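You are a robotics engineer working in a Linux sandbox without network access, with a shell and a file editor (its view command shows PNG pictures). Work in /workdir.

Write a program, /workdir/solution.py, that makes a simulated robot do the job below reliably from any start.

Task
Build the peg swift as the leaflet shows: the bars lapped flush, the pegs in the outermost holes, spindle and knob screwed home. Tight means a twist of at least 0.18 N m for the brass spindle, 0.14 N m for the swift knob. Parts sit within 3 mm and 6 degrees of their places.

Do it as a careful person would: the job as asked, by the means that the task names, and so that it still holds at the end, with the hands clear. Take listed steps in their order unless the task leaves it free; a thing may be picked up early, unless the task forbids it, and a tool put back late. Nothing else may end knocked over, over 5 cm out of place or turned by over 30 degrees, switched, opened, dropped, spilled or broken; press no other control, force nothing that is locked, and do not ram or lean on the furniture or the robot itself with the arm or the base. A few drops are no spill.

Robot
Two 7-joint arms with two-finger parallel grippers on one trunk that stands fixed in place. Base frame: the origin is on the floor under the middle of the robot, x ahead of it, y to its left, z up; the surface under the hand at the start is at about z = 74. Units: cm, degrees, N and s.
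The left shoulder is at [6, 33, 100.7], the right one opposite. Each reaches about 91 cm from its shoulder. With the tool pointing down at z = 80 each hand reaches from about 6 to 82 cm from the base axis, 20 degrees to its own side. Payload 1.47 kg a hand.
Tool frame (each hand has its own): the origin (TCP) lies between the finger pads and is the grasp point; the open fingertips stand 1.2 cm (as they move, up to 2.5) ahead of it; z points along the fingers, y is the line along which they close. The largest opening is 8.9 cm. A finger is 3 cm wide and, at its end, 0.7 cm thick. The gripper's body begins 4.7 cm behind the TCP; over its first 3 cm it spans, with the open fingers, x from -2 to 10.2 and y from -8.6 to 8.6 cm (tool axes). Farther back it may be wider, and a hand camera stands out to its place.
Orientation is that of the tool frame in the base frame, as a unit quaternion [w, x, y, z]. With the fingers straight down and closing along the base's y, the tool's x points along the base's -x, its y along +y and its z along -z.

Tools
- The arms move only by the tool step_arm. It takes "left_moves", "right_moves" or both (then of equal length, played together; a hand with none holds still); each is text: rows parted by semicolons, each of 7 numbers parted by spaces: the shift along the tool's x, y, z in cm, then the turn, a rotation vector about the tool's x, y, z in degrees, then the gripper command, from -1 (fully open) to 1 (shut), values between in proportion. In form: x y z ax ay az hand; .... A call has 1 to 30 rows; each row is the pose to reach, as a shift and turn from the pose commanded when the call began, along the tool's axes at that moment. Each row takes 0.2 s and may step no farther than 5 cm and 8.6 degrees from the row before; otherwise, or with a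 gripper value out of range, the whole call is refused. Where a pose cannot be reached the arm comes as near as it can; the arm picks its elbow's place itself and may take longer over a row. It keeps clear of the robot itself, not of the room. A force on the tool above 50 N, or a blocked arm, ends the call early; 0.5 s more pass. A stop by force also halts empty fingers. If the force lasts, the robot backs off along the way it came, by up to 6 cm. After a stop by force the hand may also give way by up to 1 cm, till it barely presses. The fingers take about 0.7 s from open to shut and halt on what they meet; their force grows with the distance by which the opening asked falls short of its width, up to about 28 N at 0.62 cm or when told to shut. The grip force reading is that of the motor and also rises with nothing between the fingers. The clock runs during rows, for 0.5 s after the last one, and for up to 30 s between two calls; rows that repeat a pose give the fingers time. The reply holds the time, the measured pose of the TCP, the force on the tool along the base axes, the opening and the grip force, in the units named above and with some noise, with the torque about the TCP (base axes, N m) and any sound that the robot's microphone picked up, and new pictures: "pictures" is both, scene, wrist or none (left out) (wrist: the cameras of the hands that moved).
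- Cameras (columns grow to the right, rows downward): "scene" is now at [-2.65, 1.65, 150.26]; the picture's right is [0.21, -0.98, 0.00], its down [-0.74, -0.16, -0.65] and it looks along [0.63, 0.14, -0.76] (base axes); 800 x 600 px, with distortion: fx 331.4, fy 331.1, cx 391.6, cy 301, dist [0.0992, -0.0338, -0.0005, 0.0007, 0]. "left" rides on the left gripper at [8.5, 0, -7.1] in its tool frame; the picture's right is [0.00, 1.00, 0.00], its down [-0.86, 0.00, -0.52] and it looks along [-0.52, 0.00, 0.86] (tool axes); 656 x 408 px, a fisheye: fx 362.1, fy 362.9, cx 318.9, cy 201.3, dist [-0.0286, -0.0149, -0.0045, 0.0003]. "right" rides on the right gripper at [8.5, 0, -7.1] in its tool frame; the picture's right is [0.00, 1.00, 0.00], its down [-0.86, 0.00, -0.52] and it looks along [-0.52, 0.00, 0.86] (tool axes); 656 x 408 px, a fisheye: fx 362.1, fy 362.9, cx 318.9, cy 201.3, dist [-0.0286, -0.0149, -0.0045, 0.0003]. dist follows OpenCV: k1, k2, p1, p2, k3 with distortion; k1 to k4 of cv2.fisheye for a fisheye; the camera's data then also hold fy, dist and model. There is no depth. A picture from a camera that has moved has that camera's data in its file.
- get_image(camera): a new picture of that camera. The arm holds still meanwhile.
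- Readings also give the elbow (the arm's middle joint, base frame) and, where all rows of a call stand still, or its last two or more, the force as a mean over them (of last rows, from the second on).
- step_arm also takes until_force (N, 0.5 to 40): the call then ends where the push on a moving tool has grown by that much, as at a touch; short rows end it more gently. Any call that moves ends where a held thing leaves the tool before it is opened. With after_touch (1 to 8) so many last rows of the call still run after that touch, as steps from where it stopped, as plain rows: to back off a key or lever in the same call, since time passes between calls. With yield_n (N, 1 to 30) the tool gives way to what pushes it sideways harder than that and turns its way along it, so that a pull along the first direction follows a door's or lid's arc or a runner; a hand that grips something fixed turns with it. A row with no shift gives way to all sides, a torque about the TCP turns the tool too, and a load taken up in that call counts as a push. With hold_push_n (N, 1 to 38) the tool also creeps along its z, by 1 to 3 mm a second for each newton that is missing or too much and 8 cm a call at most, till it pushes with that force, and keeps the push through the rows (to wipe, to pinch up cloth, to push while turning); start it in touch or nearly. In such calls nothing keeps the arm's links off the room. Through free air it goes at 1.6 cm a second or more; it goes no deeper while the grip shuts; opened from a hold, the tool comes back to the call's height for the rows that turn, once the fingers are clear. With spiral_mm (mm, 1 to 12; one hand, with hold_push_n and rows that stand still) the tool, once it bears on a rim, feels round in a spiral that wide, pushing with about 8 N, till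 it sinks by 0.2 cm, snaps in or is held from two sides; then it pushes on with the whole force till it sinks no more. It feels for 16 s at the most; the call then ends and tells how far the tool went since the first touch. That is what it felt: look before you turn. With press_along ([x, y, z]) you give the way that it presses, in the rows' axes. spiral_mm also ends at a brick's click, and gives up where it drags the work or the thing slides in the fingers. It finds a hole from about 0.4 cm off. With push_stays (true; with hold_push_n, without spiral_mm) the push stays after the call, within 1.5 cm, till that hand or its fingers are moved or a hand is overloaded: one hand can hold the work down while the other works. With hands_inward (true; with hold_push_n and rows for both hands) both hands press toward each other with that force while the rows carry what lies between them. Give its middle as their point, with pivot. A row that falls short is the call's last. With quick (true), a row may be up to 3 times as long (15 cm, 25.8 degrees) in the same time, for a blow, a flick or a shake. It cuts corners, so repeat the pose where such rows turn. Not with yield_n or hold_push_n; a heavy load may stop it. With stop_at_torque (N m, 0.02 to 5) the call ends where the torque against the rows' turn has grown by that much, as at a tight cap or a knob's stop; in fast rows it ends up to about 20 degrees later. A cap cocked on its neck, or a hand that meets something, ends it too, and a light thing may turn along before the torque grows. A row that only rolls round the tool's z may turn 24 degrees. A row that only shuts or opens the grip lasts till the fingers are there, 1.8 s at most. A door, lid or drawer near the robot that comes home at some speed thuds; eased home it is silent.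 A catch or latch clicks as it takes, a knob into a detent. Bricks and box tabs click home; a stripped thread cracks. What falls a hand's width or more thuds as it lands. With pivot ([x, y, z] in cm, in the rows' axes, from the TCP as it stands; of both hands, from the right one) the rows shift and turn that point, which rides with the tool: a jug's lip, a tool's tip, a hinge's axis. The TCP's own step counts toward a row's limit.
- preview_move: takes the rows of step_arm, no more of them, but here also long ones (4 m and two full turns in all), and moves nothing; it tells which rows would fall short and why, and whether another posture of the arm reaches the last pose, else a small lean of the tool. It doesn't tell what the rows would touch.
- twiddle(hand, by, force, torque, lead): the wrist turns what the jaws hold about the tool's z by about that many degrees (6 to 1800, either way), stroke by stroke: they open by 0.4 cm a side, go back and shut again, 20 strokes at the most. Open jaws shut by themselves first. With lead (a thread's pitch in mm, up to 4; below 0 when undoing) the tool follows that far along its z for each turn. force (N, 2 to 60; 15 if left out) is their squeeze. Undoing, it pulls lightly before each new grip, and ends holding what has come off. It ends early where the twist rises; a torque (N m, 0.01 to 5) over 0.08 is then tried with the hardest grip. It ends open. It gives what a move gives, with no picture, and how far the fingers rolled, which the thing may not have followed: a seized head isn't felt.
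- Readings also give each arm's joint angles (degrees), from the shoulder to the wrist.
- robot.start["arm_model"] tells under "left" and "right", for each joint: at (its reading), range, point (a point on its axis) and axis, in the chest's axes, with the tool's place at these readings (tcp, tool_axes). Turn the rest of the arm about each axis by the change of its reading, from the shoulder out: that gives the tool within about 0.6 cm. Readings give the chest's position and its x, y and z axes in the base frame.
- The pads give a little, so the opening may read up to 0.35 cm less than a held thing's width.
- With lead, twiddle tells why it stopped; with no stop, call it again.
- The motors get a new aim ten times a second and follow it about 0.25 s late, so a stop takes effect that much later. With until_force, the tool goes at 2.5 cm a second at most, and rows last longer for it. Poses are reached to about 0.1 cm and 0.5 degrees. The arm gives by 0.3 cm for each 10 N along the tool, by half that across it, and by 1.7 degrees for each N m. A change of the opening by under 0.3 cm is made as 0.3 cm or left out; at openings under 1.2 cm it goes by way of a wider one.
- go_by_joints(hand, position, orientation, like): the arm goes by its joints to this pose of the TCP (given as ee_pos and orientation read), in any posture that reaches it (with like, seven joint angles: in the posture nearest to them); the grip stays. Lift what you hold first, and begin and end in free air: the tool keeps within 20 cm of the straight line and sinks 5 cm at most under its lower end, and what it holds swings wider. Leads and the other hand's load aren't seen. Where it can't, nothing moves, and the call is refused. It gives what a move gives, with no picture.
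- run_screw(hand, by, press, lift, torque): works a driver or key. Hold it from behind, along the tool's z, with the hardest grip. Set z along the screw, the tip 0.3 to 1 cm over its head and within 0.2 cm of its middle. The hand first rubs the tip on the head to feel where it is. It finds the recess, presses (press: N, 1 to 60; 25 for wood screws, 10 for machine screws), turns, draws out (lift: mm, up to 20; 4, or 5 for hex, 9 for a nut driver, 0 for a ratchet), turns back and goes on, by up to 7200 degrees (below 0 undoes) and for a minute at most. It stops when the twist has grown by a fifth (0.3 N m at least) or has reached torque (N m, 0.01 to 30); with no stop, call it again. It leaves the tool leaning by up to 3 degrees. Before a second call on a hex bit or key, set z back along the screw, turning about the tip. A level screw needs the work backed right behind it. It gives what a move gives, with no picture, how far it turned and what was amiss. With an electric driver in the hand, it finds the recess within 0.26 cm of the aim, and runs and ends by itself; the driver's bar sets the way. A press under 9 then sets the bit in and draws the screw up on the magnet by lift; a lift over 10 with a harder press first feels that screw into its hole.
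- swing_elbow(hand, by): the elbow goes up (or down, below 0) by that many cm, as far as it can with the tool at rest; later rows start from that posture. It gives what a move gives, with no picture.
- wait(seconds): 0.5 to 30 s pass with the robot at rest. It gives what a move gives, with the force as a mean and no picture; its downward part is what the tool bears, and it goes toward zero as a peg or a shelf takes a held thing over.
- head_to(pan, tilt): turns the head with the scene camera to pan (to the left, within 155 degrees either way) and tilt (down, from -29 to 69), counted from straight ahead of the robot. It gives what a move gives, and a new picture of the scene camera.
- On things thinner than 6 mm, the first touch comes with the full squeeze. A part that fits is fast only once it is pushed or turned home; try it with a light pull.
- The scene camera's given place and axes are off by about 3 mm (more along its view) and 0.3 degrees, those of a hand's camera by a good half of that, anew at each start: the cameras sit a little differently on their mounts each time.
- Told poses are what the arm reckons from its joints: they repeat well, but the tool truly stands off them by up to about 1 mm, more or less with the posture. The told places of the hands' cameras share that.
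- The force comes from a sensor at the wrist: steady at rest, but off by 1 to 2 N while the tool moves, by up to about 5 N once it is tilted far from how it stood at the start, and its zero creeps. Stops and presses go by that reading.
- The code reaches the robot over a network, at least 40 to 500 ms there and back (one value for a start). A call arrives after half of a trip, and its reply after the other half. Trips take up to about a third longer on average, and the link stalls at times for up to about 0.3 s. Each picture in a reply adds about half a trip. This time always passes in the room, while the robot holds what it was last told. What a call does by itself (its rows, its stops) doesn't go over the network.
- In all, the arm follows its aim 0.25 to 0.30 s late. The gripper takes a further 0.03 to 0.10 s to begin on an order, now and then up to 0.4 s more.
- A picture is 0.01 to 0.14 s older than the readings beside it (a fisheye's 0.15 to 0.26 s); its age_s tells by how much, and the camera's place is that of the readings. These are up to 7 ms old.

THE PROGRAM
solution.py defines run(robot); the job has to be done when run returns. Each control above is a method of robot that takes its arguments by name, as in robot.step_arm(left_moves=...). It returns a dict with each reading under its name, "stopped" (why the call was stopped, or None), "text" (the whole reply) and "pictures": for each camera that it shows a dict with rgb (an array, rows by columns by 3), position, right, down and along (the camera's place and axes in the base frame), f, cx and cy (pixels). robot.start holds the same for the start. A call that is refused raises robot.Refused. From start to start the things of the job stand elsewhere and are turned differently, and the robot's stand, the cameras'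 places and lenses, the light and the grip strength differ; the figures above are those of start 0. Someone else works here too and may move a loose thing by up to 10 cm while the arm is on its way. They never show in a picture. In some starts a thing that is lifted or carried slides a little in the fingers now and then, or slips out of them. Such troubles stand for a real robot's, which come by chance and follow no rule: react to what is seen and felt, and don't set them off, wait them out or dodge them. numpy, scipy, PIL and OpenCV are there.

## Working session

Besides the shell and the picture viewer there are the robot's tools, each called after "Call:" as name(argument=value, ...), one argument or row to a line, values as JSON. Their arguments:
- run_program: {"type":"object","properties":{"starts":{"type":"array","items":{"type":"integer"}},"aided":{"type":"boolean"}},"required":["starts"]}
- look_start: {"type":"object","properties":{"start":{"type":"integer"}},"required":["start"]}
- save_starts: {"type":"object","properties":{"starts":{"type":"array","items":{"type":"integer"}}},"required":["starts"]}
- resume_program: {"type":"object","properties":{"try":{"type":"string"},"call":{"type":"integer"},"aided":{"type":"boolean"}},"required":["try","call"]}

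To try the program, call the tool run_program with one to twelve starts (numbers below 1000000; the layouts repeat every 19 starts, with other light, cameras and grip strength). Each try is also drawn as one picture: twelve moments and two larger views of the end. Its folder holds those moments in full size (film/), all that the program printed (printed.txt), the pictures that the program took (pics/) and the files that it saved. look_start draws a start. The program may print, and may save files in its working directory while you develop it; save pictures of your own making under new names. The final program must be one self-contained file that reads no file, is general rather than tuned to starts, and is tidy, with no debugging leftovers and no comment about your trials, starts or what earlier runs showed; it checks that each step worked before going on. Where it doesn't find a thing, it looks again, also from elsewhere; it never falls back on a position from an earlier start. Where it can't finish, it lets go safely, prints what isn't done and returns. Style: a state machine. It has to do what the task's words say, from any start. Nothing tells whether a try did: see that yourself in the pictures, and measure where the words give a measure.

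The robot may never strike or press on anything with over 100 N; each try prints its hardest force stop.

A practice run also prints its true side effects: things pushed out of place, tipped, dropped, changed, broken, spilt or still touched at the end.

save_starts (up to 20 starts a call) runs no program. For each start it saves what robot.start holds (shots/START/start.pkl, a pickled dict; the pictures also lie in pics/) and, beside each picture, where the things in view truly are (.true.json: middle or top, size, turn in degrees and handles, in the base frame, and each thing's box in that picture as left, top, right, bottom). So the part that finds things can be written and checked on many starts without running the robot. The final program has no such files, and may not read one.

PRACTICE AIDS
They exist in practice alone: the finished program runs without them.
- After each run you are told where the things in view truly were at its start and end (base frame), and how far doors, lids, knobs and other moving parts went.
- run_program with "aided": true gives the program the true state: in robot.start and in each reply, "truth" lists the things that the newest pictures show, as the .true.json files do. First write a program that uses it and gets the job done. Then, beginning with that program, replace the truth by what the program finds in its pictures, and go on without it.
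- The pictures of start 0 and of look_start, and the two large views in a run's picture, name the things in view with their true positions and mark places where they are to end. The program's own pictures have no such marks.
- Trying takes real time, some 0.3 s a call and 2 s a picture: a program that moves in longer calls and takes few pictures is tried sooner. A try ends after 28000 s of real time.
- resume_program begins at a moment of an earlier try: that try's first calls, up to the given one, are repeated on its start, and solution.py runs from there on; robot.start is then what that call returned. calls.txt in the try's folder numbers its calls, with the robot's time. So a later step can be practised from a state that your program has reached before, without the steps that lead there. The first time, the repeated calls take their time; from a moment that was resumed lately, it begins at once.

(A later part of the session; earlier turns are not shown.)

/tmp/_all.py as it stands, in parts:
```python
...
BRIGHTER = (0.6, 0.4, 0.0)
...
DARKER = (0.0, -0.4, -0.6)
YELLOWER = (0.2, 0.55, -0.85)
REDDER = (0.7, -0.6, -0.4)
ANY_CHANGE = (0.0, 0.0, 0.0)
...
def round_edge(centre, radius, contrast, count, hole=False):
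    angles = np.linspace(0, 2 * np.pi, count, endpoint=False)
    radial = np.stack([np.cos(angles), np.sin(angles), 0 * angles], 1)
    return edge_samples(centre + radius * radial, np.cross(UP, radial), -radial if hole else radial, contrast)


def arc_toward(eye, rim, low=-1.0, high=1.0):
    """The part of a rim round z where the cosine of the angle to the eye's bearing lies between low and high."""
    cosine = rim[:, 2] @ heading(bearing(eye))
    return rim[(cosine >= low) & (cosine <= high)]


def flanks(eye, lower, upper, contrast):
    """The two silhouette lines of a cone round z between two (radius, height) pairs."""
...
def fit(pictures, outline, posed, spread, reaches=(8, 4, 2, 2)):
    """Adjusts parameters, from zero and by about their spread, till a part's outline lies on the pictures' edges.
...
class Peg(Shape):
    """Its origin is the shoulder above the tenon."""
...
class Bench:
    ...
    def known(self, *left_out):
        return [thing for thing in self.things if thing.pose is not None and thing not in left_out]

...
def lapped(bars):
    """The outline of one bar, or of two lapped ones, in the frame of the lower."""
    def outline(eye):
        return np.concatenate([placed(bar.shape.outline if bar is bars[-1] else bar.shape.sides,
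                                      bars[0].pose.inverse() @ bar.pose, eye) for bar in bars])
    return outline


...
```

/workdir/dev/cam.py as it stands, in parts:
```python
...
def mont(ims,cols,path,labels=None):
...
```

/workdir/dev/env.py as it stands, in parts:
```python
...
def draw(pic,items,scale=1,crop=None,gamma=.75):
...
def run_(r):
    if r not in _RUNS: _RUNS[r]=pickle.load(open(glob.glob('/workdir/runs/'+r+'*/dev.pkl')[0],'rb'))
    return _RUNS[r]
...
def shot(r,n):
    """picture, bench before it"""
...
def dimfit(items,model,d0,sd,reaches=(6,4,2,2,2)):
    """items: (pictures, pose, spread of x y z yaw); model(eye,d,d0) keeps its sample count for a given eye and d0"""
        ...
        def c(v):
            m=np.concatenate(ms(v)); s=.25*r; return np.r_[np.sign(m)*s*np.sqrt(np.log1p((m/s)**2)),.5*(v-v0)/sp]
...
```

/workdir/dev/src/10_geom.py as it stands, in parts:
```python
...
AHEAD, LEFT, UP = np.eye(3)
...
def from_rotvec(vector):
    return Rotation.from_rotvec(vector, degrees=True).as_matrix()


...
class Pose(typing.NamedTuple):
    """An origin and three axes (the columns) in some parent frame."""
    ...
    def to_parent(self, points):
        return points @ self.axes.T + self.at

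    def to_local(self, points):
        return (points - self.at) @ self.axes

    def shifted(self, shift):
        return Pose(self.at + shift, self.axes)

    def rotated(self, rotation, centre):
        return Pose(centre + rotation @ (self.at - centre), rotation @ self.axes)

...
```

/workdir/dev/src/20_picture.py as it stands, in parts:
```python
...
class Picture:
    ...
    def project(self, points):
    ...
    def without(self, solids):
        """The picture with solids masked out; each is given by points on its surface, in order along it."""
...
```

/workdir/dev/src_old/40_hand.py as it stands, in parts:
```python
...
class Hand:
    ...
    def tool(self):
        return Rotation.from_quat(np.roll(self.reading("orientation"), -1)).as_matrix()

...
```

View /tmp/a.png

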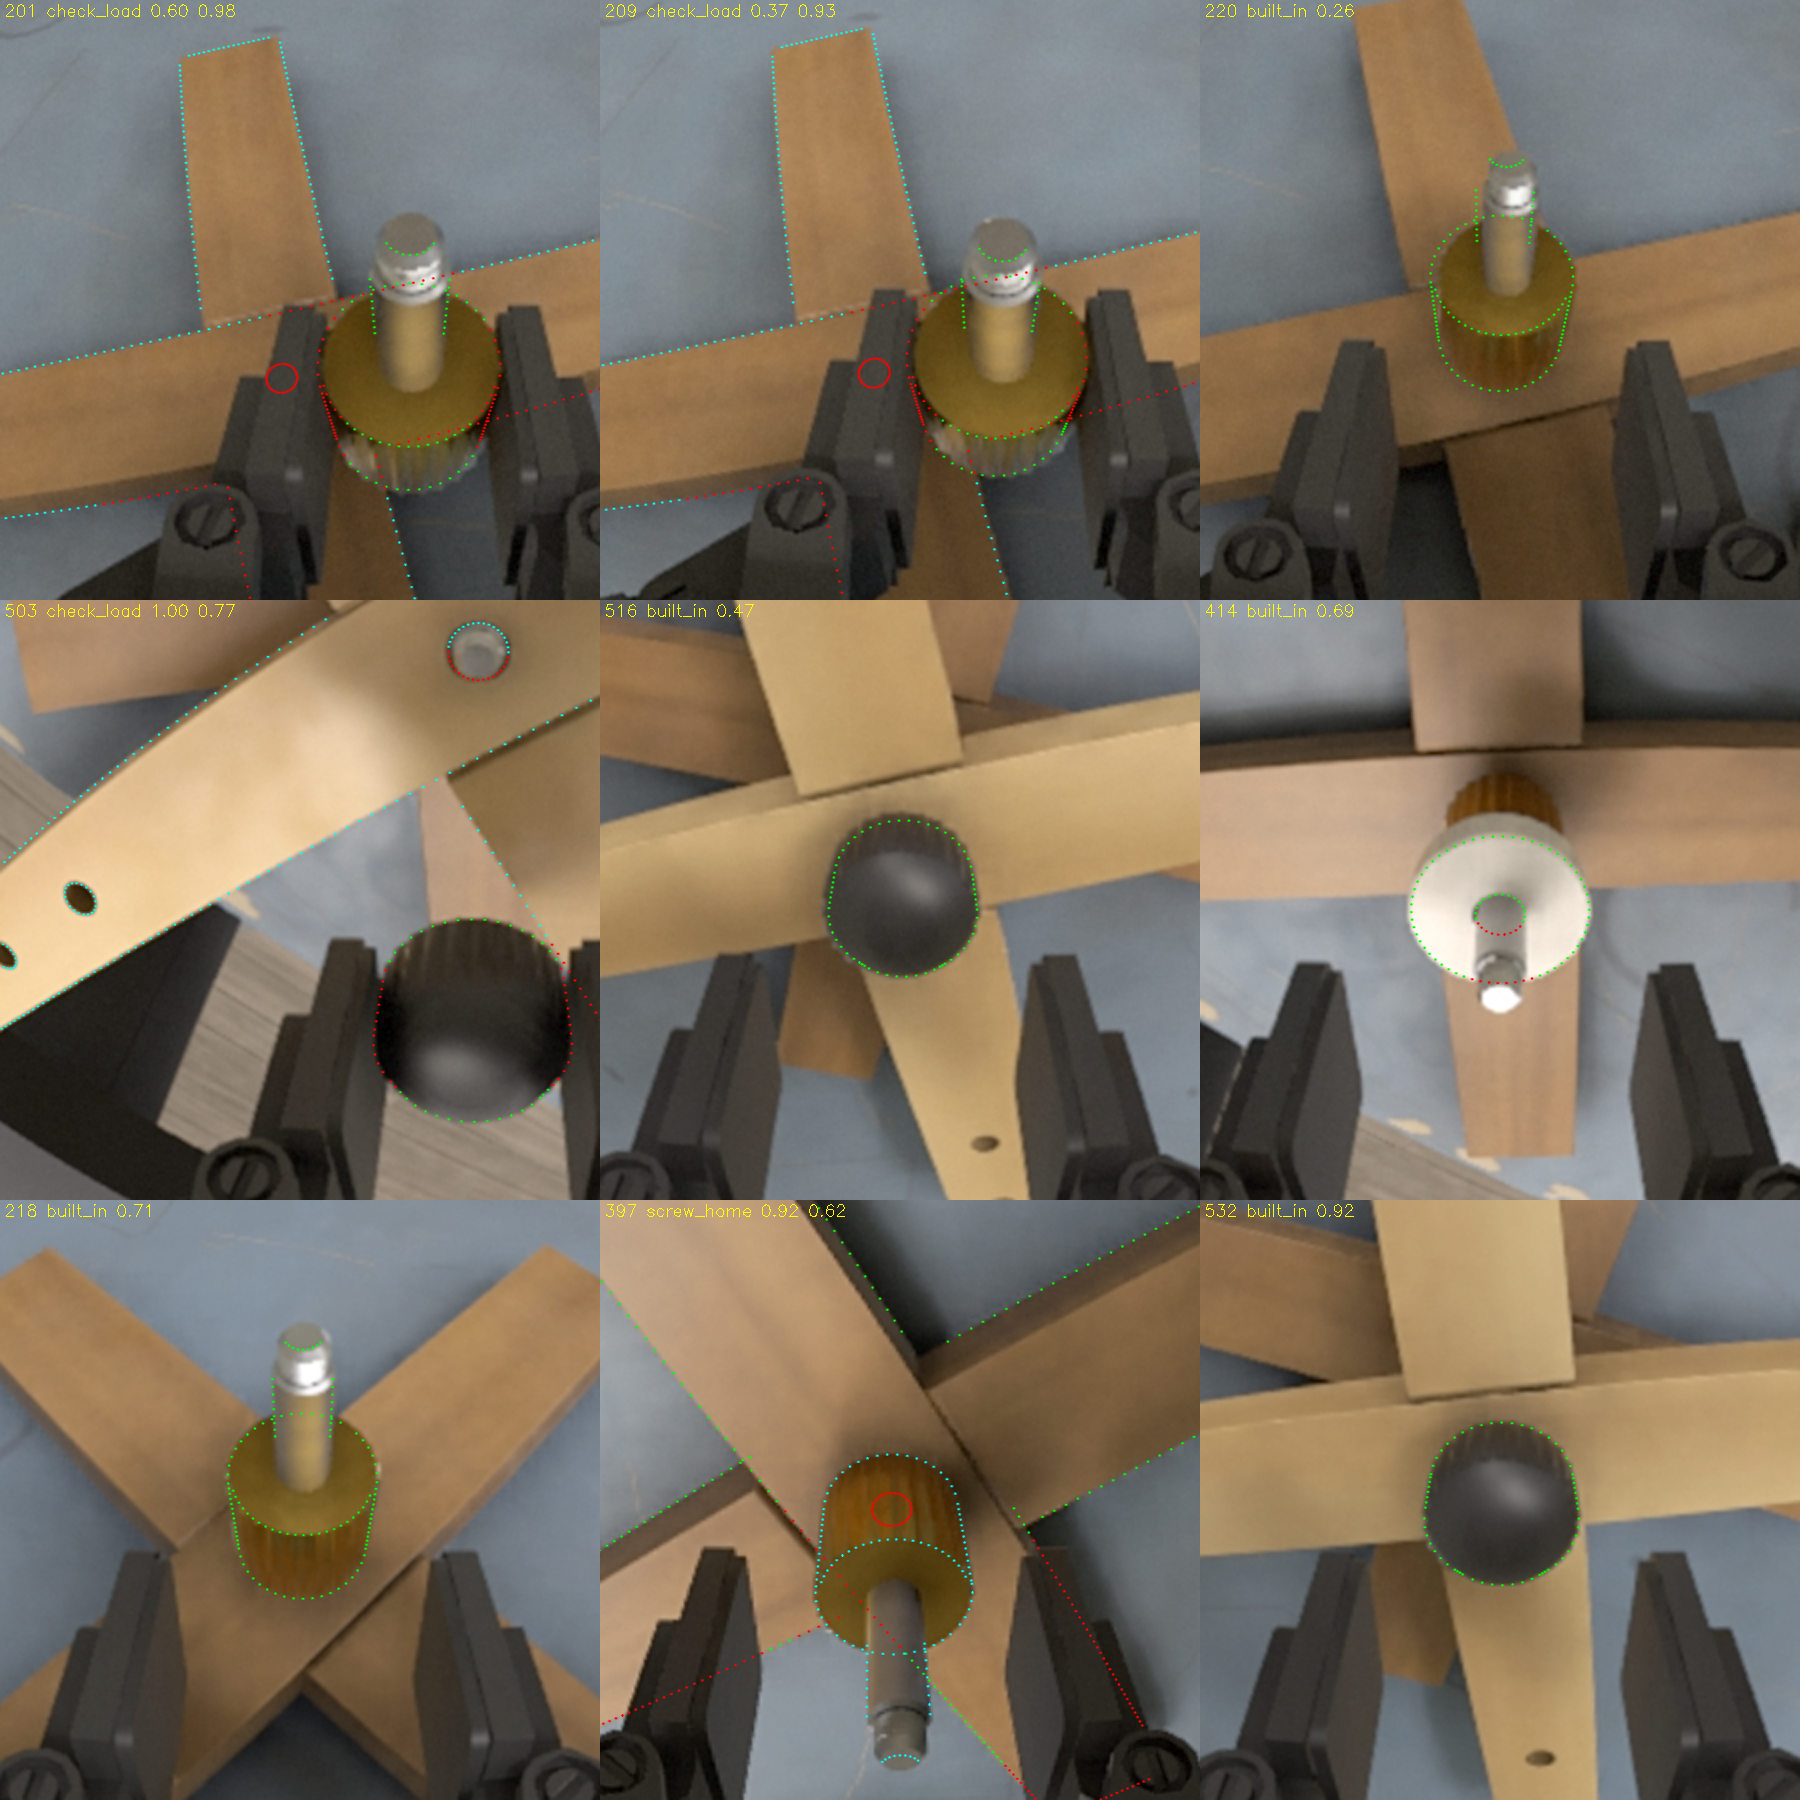

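```bash
cd /workdir && cat > /tmp/d1.py <<'E'
exec(open('/workdir/dev/env.py').read())
def fitpose(r,n,who):
    f=max([f for f in run_(r)['fits'] if f['n']==n and who in f['who']],key=lambda f:f['share']); return Pose(*f['pose'])
R=['028_start0','028_start8','028_start11','026','027']
ims=[];lab=[]
for r,n in (('028_start0',201),('028_start11',207),('028_start11',178),('028_start11',397),('028_start11',193),('028_start11',737),('028_start11',723),('028_start11',734)):
    p,b=shot(r,n)
    t=p.thing if hasattr(p,'thing') else (b.spindle if n<700 else b.pegs[3])
    pose=p.tool@p.held if hasattr(p,'thing') else t.pose
    uv=p.project(pose.to_parent(t.shape.skin)); c=(uv.min(0)+uv.max(0))/2; h=int(max(np.ptp(uv,axis=0))*.55)+4
    im=cv2.getRectSubPix(p.raw,(int(1.5*h),2*h),tuple(c.tolist())); im=(255*(im/255)**.6).astype(np.uint8)
    ims.append(cv2.resize(im,(450,600),interpolation=cv2.INTER_CUBIC)); lab.append(str(n))
mont(ims,4,'/tmp/a.png',lab)
E
python /tmp/d1.py
```

```text
(no output)
```

View /tmp/a.png

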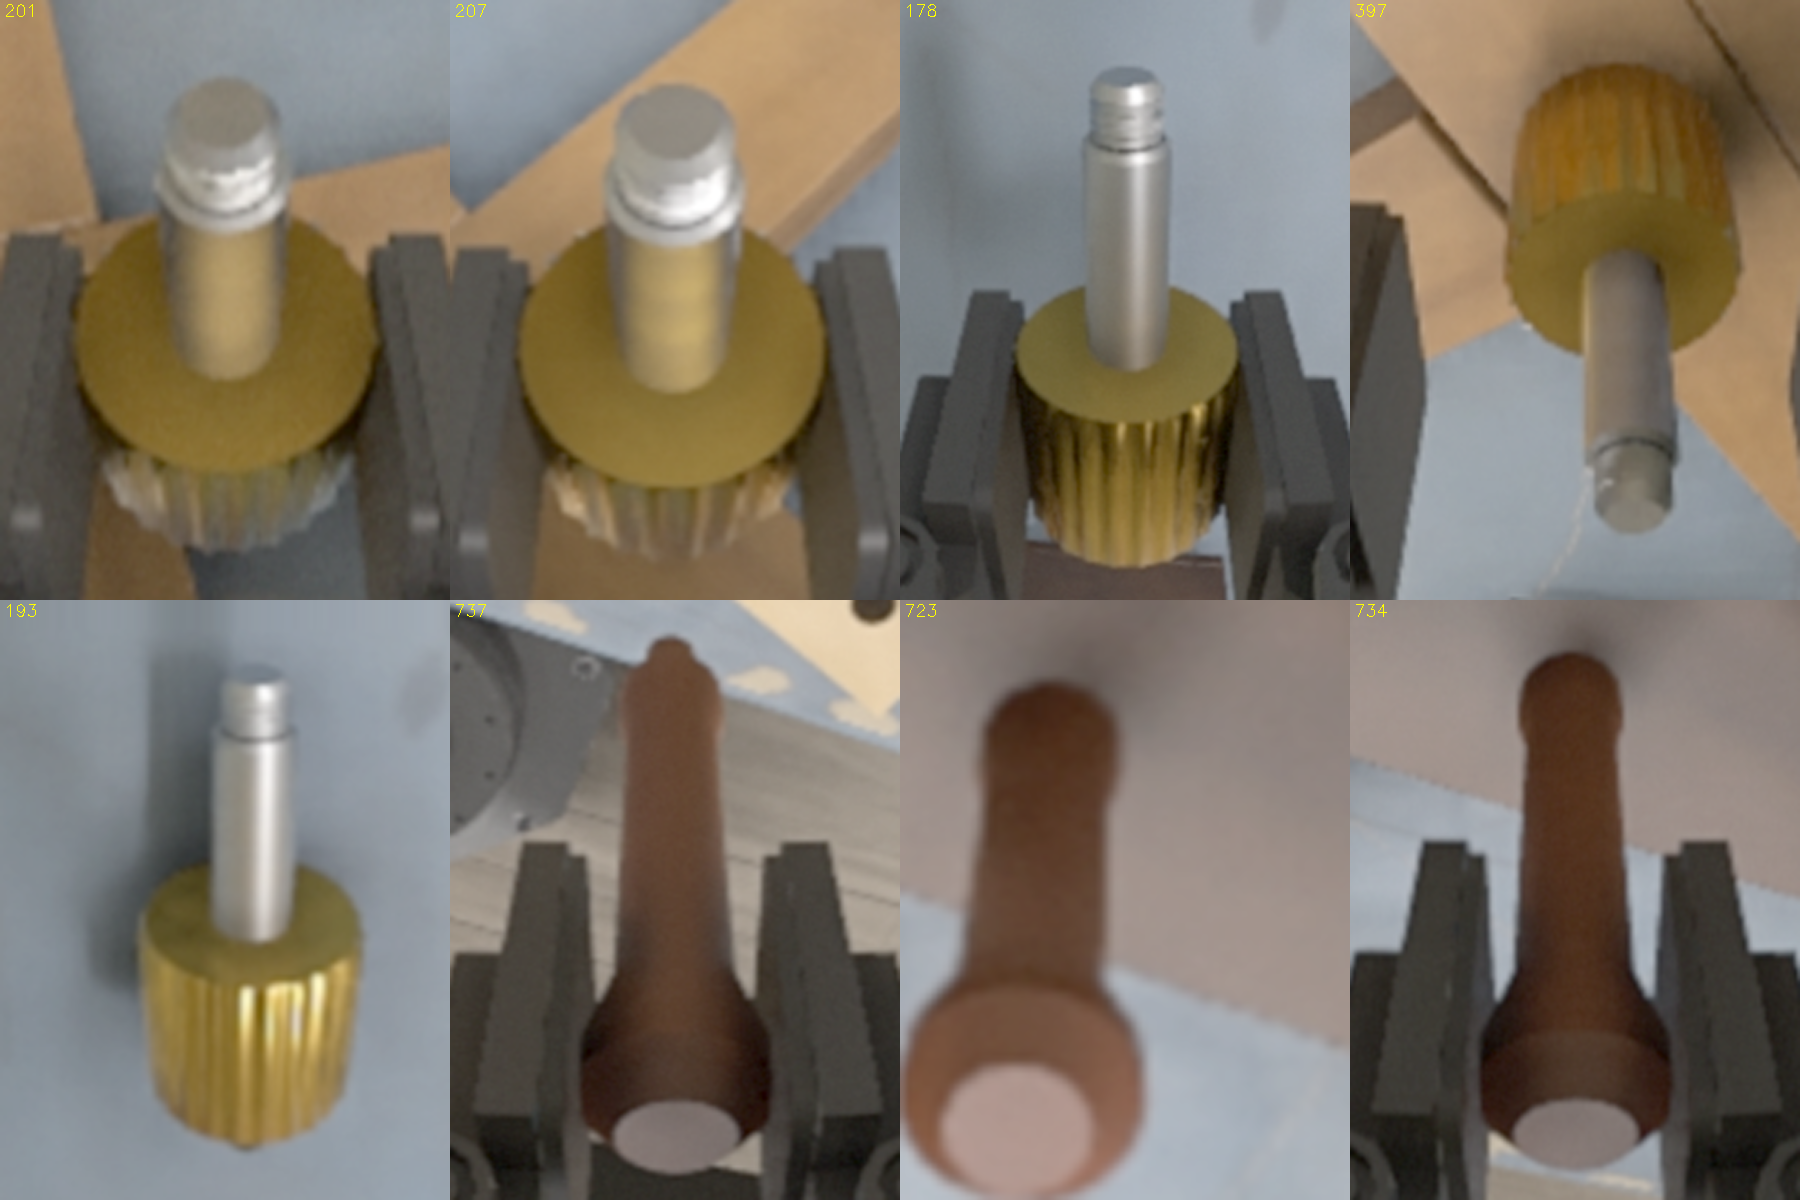

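```bash
cd /workdir && cat >> dev/env.py <<'E'
def fitpose(r,n,who):
    f=max([f for f in run_(r)['fits'] if f['n']==n and who in f['who']],key=lambda f:f['share']); return Pose(*f['pose'])
def gather(R,name,tags):
    """(kind, run, n, pic, pose) of a thing: lying, shut, held (first look), built"""
    out=[]
    for r in R:
        fresh=False
        for q in run_(r)['pics']:
            if q['name']=='scene' or q['who'] not in('take','check_load','built_in','screw_home'): continue
            p,b=shot(r,q['n']); n=q['n']
            if q['who']=='take' and not hasattr(p,'thing'):
                po=fitpose(r,n,'locate'); t=min(b.known(),key=lambda t:np.linalg.norm(t.pose.at-po.at))
                if name in t.name and max(f['share'] for f in run_(r)['fits'] if f['n']==n)>.4: out.append(('lying',r,n,p,po))
            elif hasattr(p,'thing'):
                if name in p.thing.name and (q['who']=='take' or fresh): out.append(('shut' if q['who']=='take' else 'held',r,n,p,p.tool@p.held))
                fresh=q['who']=='take'
            elif q['tag'] in tags and any(f['n']==n and 'rise_of' in f['who'] for f in run_(r)['fits']): out.append((q['who'],r,n,p,fitpose(r,n,'rise_of')))
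    return out
E
cat > /tmp/d2.py <<'E'
exec(open('/workdir/dev/env.py').read())
R=['028_start0','028_start8','028_start11','027']
G=gather(R,'spindle',('SPINDLE','TIGHTEN_SPINDLE'))
print([(g[0],g[2]) for g in G])
def model(eye,d,d0):
    def mk(d):
        r1,h1,r2,h2,r3,rp,rt,zt,re,ze=d
        top=round_edge(h1*UP,r1,YELLOWER,60); near=round_edge(h1*UP,r1,ANY_CHANGE,60)
        parts=[flanks(eye,(r3,-1.2),(r3,1.2),YELLOWER),flanks(eye,(rp,1.8),(rp,4.2),ANY_CHANGE),flanks(eye,(rt,4.7),(rt,5.1),ANY_CHANGE)]
        if eye[2]>5.5: parts+=[arc_toward(eye,top,-0.85,-0.15),arc_toward(eye,near,0.3),arc_toward(eye,round_edge(h2*UP,r2,ANY_CHANGE,60),0.3),
             arc_toward(eye,round_edge(h1*UP,rp,ANY_CHANGE,24),0.3),arc_toward(eye,round_edge(ze*UP,re,ANY_CHANGE,24),high=-0.6)]
        return np.concatenate(parts)
    return mk(d)
G=[g for g in G if g[4].to_local(g[3].camera.at)[2]>5.5]
sp={'lying':(.3,.3,.01,2),'shut':(.06,.06,.02,1),'held':(.06,.06,.06,.5),'built_in':(.15,.15,.15,.01),'screw_home':(.03,.03,.05,.01)}
items=[([g[3]],g[4],sp[g[0]]) for g in G]
d0=[1.42,1.5,1.45,-1.5,1.46,.48,.39,5.25,.3,5.4]
d,poses=dimfit(items,model,d0,[.1,.1,.1,.1,.1,.1,.1,.1,.03,.2])
mont([draw(g[3],[(lambda e:model(e,d,d0),po)],2,(150,200)) for g,po in zip(G,poses)],6,'/tmp/a.png',[g[0]+str(g[2]) for g in G])
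E
time python /tmp/d2.py
```

```text
[('lying', 103), ('shut', 111), ('held', 114), ('lying', 191), ('shut', 198), ('held', 201), ('built_in', 220), ('lying', 149), ('shut', 158), ('held', 161), ('lying', 174), ('shut', 185), ('held', 188), ('built_in', 198), ('screw_home', 384), ('lying', 164), ('shut', 175), ('held', 178), ('lying', 193), ('shut', 204), ('held', 207), ('built_in', 218), ('screw_home', 397), ('lying', 132), ('shut', 145), ('held', 148), ('lying', 161), ('shut', 172), ('held', 175), ('built_in', 183)]
dims [1.401, 1.489, 1.431, -1.484, 1.446, 0.498, 0.393, 5.25, 0.315, 5.115]
shares [0.78 0.88 0.89 0.91 0.93 0.76 0.72 0.86 0.75 0.7  0.74 0.92 0.65 0.88 0.89 0.89 0.83 0.74 0.76 0.78 0.9  0.82 0.66 0.78]
[[ 0.    0.    0.   -0.01 -0.01  0.09  0.13  0.01 -0.    0.03 -0.06 -0.03 -0.01 -0.02 -0.02  0.    0.   -0.02 -0.08 -0.01 -0.    0.02 -0.02 -0.04]
 [-0.01  0.02 -0.01  0.01  0.02  0.01 -0.12  0.   -0.02 -0.   -0.01  0.02 -0.01  0.04 -0.02 -0.    0.    0.03 -0.01  0.03 -0.   -0.01  0.01 -0.01]
 [ 0.    0.02  0.02 -0.01 -0.07 -0.09 -0.31 -0.02 -0.   -0.05  0.18  0.04  0.01  0.09  0.13 -0.    0.04  0.    0.21  0.04 -0.01  0.03  0.02  0.12]
 [-0.08  0.13  0.16 -0.13  0.11  0.   -0.   -0.06 -0.01  0.    0.    0.   -0.53  0.43  0.05 -0.05 -0.12  0.    0.   -0.    0.03 -0.35  0.    0.  ]]
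real	1m32.197s
user	1m38.897s
sys	0m0.565s
```

View /tmp/a.png

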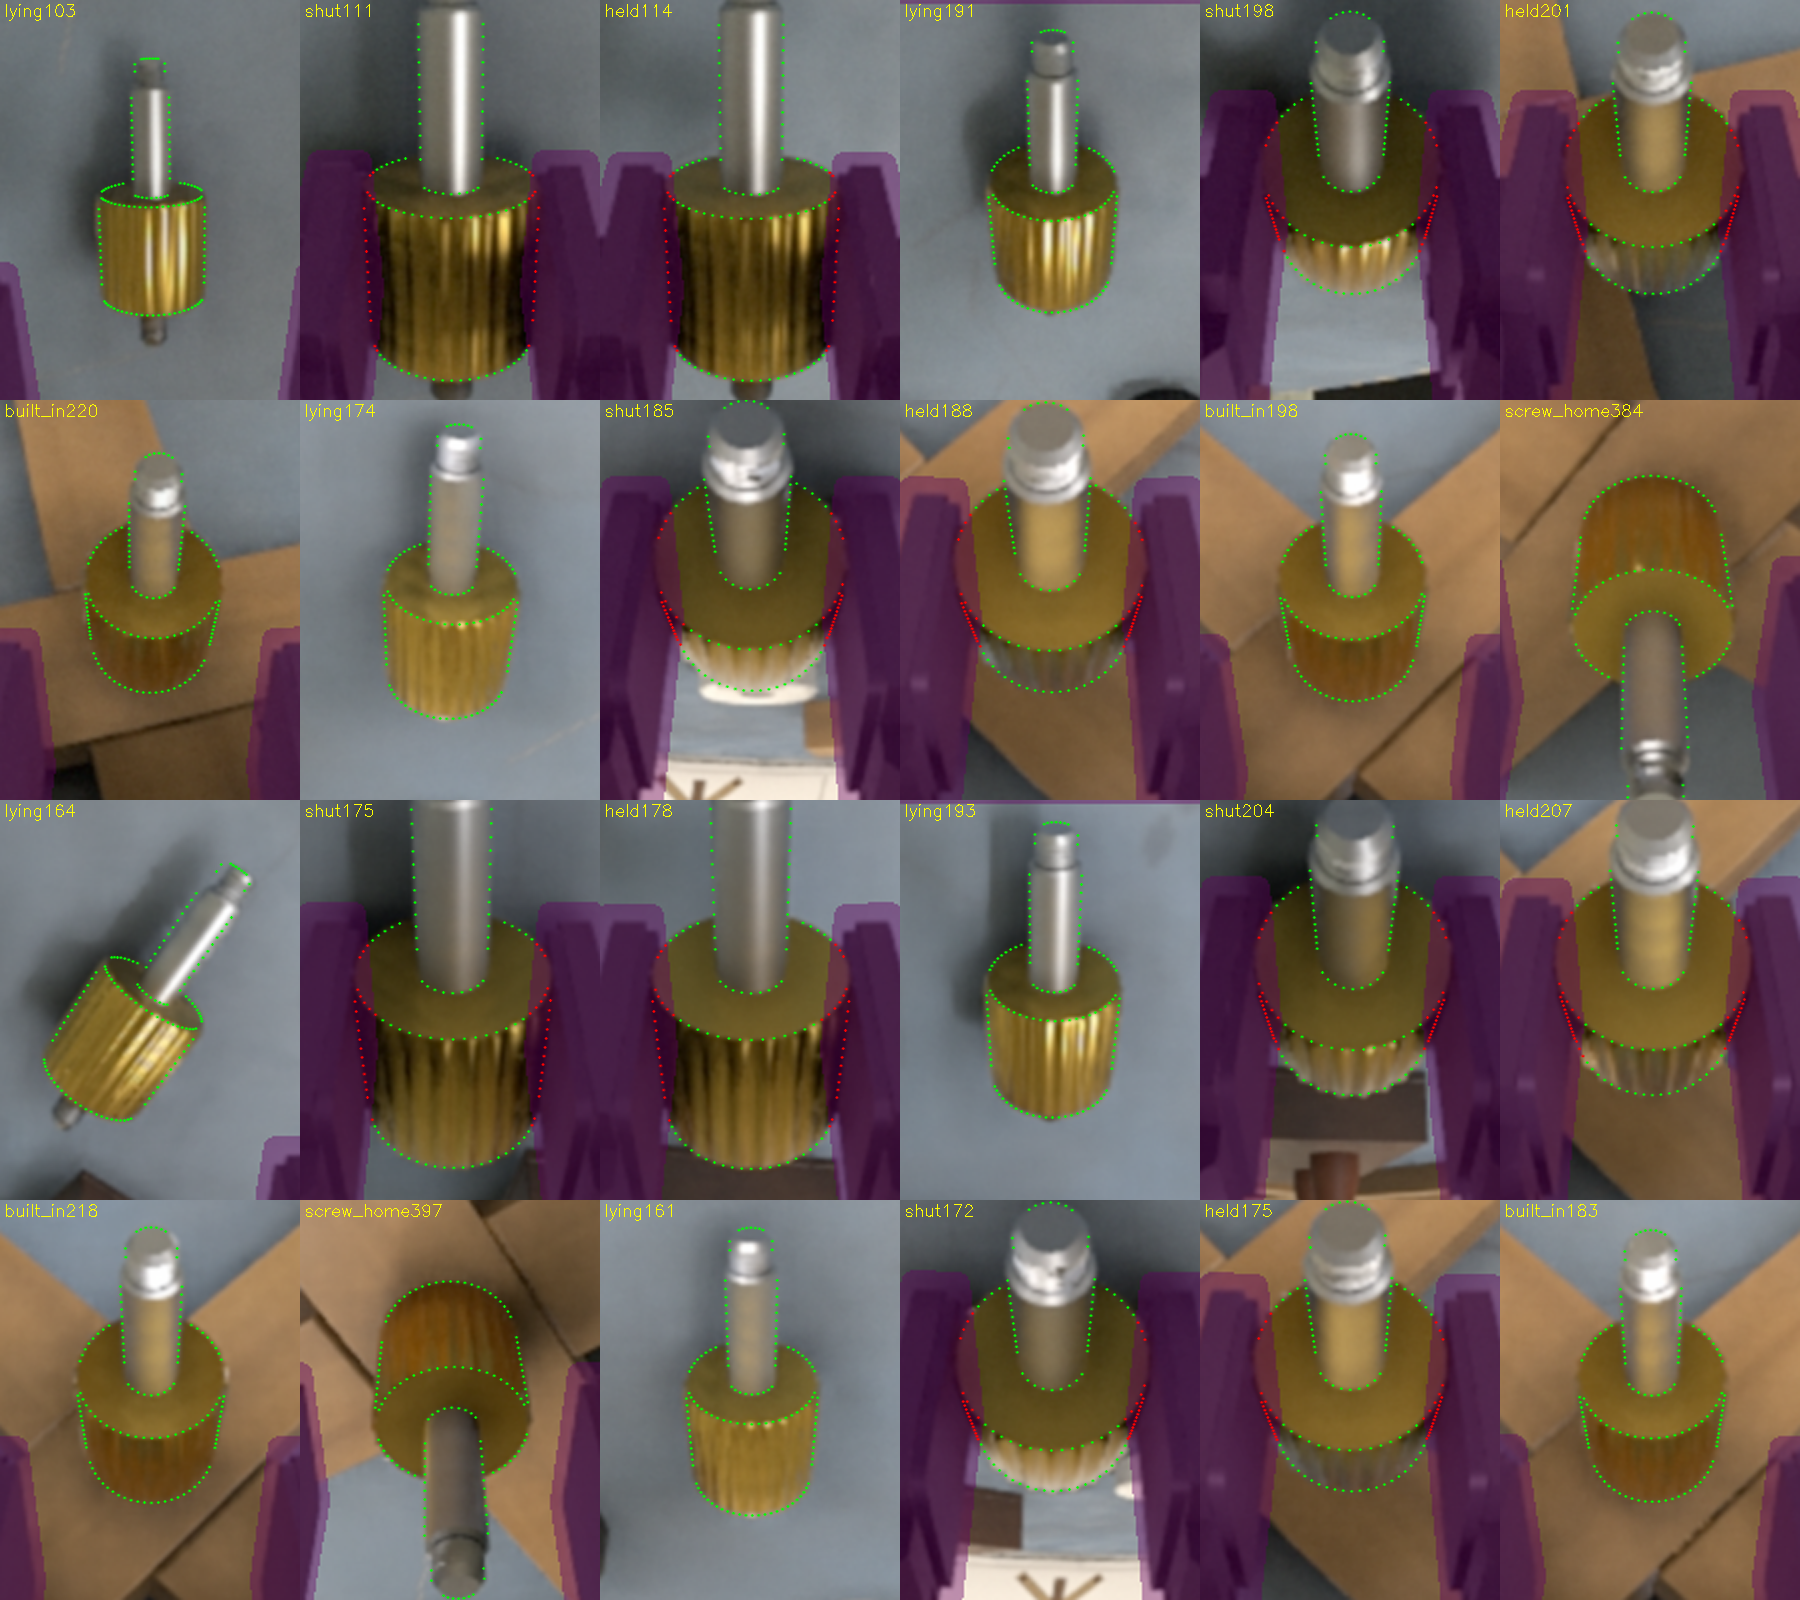

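```bash
cd /workdir && cat > /tmp/d3.py <<'E'
exec(open('/workdir/dev/env.py').read())
R=['028_start0','028_start8','028_start11']
sp={'lying':(.3,.3,.01,.01),'shut':(.04,.04,.02,.01),'held':(.04,.04,.04,.01),'built_in':(.15,.15,.15,.01),'screw_home':(.03,.03,.1,.01)}
ims=[];lab=[]
def go(G,model,d0,sd):
    print([(g[0],g[2]) for g in G])
    d,poses=dimfit([([g[3]],g[4],sp[g[0]]) for g in G],model,d0,sd)
    ims.extend([draw(g[3],[(lambda e:model(e,d,d0),po)],2,(150,210)) for g,po in zip(G,poses)][:6]); lab.extend([g[0]+str(g[2]) for g in G][:6])
def knob(eye,d,d0):
    r0,r1,z1,r2,z2=d
    return np.concatenate([arc_toward(eye,round_edge(0*UP,r0,DARKER,48),0.25),flanks(eye,(r0,0.1),(r1,1.2),DARKER),
      arc_toward(eye,round_edge(z1*UP,r1,DARKER,48),-0.6,0.05),arc_toward(eye,round_edge(z2*UP,r2,DARKER,48),high=-0.85)])
go(gather(R,'knob',('KNOB','TIGHTEN_KNOB')),knob,[1.56,1.56,1.35,1.23,1.8],[.1]*5)
def washer(eye,d,d0):
    return np.concatenate([round_edge(d[2]*UP,d[0],ANY_CHANGE,60),round_edge(d[2]*UP,d[1],BRIGHTER,24,hole=True)])
go(gather(R,'washer',()),washer,[1.85,.51,1.],[.1]*3)
def peg(eye,d,d0):
    rs,rc,zc,rh,zh,rt,zt,rn,zn=d
    return np.concatenate([flanks(eye,(rs,1.8),(rs,6.0),REDDER),arc_toward(eye,round_edge(zc*UP,rc,REDDER,32),0.1,0.9),
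       arc_toward(eye,round_edge(zh*UP,rh,REDDER,40),-0.6,0.3),round_edge(zt*UP,rt,ANY_CHANGE,30),arc_toward(eye,round_edge(zn*UP,rn,REDDER,24),0.6)])
G=gather(R,'peg',())
G+=[('held','',n,shot('028_start11',n)[0],shot('028_start11',n)[0].tool@shot('028_start11',737)[0].held) for n in (744,754)]
go(G,peg,[.66,.78,0,1.03,8.42,.6,8.92,.36,-1.4],[.1,.1,.05,.1,.1,.1,.1,.05,.05])
mont(ims,6,'/tmp/a.png',lab)
for n in (707,713,723,737,744,754,779):
    try: p,b=shot('028_start11',n)
    except IndexError: continue
    old=b.lower_arm.pose
    if hasattr(p,'thing'): p=p.without([(p.tool@p.held).to_parent(Peg.skin)])
    def posed(v): return old.rotated(from_rotvec(v[3:]),old.at).shifted(v[:3])
    v,sh=fit([p],lapped(b.arms),posed,(1,1,.03,1.5,1.5,3)); print(n,v,'%.2f'%sh,posed(v).at,posed(v).to_parent(np.array([-19,0,1.78])))
    v,sh=fit([p],lapped(b.arms),posed,(1,1,.01,.001,.001,3)); print('   ',v,'%.2f'%sh,posed(v).at,posed(v).to_parent(np.array([-19,0,1.78])))
E
time python /tmp/d3.py
```

```text
[('lying', 489), ('shut', 500), ('held', 503), ('built_in', 516), ('lying', 507), ('shut', 517), ('held', 520), ('built_in', 532), ('screw_home', 700)]
dims [1.56, 1.56, 1.35, 1.23, 1.8]
shares [0.82 0.58 0.54 0.42 0.82 0.04 0.04 0.84 0.84]
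[[ 0. -0. -0. -0. -0. -0. -0.  0.  0.]
 [-0. -0. -0. -0. -0. -0. -0.  0. -0.]
 [ 0.  0.  0. -0.  0.  0.  0.  0. -0.]
 [-0. -0.  0.  0.  0.  0. -0. -0. -0.]]
[('lying', 45), ('shut', 56), ('held', 59), ('lying', 392), ('shut', 403), ('held', 406), ('lying', 405), ('shut', 418), ('held', 421)]
dims [1.841, 0.538, 0.988]
shares [0.94 0.81 0.76 0.99 1.   0.86 0.94 0.9  0.9 ]
[[-0.01 -0.03 -0.07 -0.   -0.05 -0.07 -0.   -0.03 -0.05]
 [ 0.01  0.01  0.01 -0.   -0.02 -0.05 -0.01 -0.03 -0.05]
 [ 0.01 -0.03 -0.04  0.01 -0.01 -0.03  0.01 -0.02 -0.05]
 [ 0.   -0.   -0.    0.   -0.    0.    0.   -0.    0.  ]]
[('lying', 723), ('shut', 734), ('held', 737), ('held', 744), ('held', 754)]
dims [0.682, 0.834, 0.019, 1.03, 8.405, 0.597, 8.925, 0.421, -1.447]
shares [0.93 0.9  0.99 0.81 0.71]
[[-0.01 -0.07 -0.06  0.1   0.08]
 [-0.   -0.01 -0.01  0.06  0.06]
 [-0.    0.03  0.05 -0.08 -0.06]
 [-0.   -0.    0.    0.   -0.  ]]
707 [-0.07 -0.07  0.02 -0.3  -0.21 -0.21] 1.00 [59.39  1.22 80.29] [ 49.42 -14.95  82.12]
    [-0.06 -0.06 -0.03 -0.   -0.   -0.16] 1.00 [59.4   1.23 80.24] [ 49.45 -14.96  82.02]
713 [-0.04  0.03  0.    0.82  1.35  0.04] 1.00 [59.35  1.26 80.27] [ 49.46 -14.96  82.06]
    [ 0.    0.01 -0.    0.    0.    0.1 ] 1.00 [59.4   1.23 80.27] [ 49.48 -14.97  82.05]
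723 [ 0.18  0.   -0.05 -0.61 -0.13 -0.03] 0.85 [59.58  1.24 80.22] [ 53.07 -16.6   82.18]
    [ 0.21  0.02  0.   -0.   -0.   -0.45] 0.80 [59.61  1.26 80.27] [ 52.97 -16.55  82.05]
737 [ 0.05 -0.03 -0.07 -0.27 -0.19 -0.16] 0.87 [59.45  1.2  80.2 ] [ 52.89 -16.63  82.04]
    [ 0.05 -0.06 -0.07 -0.   -0.   -0.25] 0.85 [59.45  1.17 80.2 ] [ 52.87 -16.66  81.98]
744 [ 0.02  0.02 -0.05 -0.01 -0.29  0.13] 0.83 [59.47  1.19 80.22] [ 52.92 -16.65  81.96]
    [ 0.02  0.01 -0.07 -0.   -0.    0.11] 0.87 [59.47  1.18 80.2 ] [ 52.93 -16.66  81.98]
754 [-0.01  0.02 -0.06 -0.04 -0.35 -0.03] 0.87 [59.47  1.21 80.21] [ 52.9  -16.63  81.96]
    [-0.01  0.01 -0.08 -0.   -0.   -0.04] 0.86 [59.47  1.19 80.19] [ 52.91 -16.64  81.97]
779 [ 0.14 -0.06  0.06  0.95 -0.7  -0.58] 0.90 [59.61  1.13 80.33] [ 52.86 -16.66  81.73]
    [ 0.14 -0.02 -0.01  0.   -0.   -0.29] 0.82 [59.61  1.18 80.25] [ 52.96 -16.62  82.03]
real	0m12.361s
user	0m18.333s
sys	0m0.379s
```

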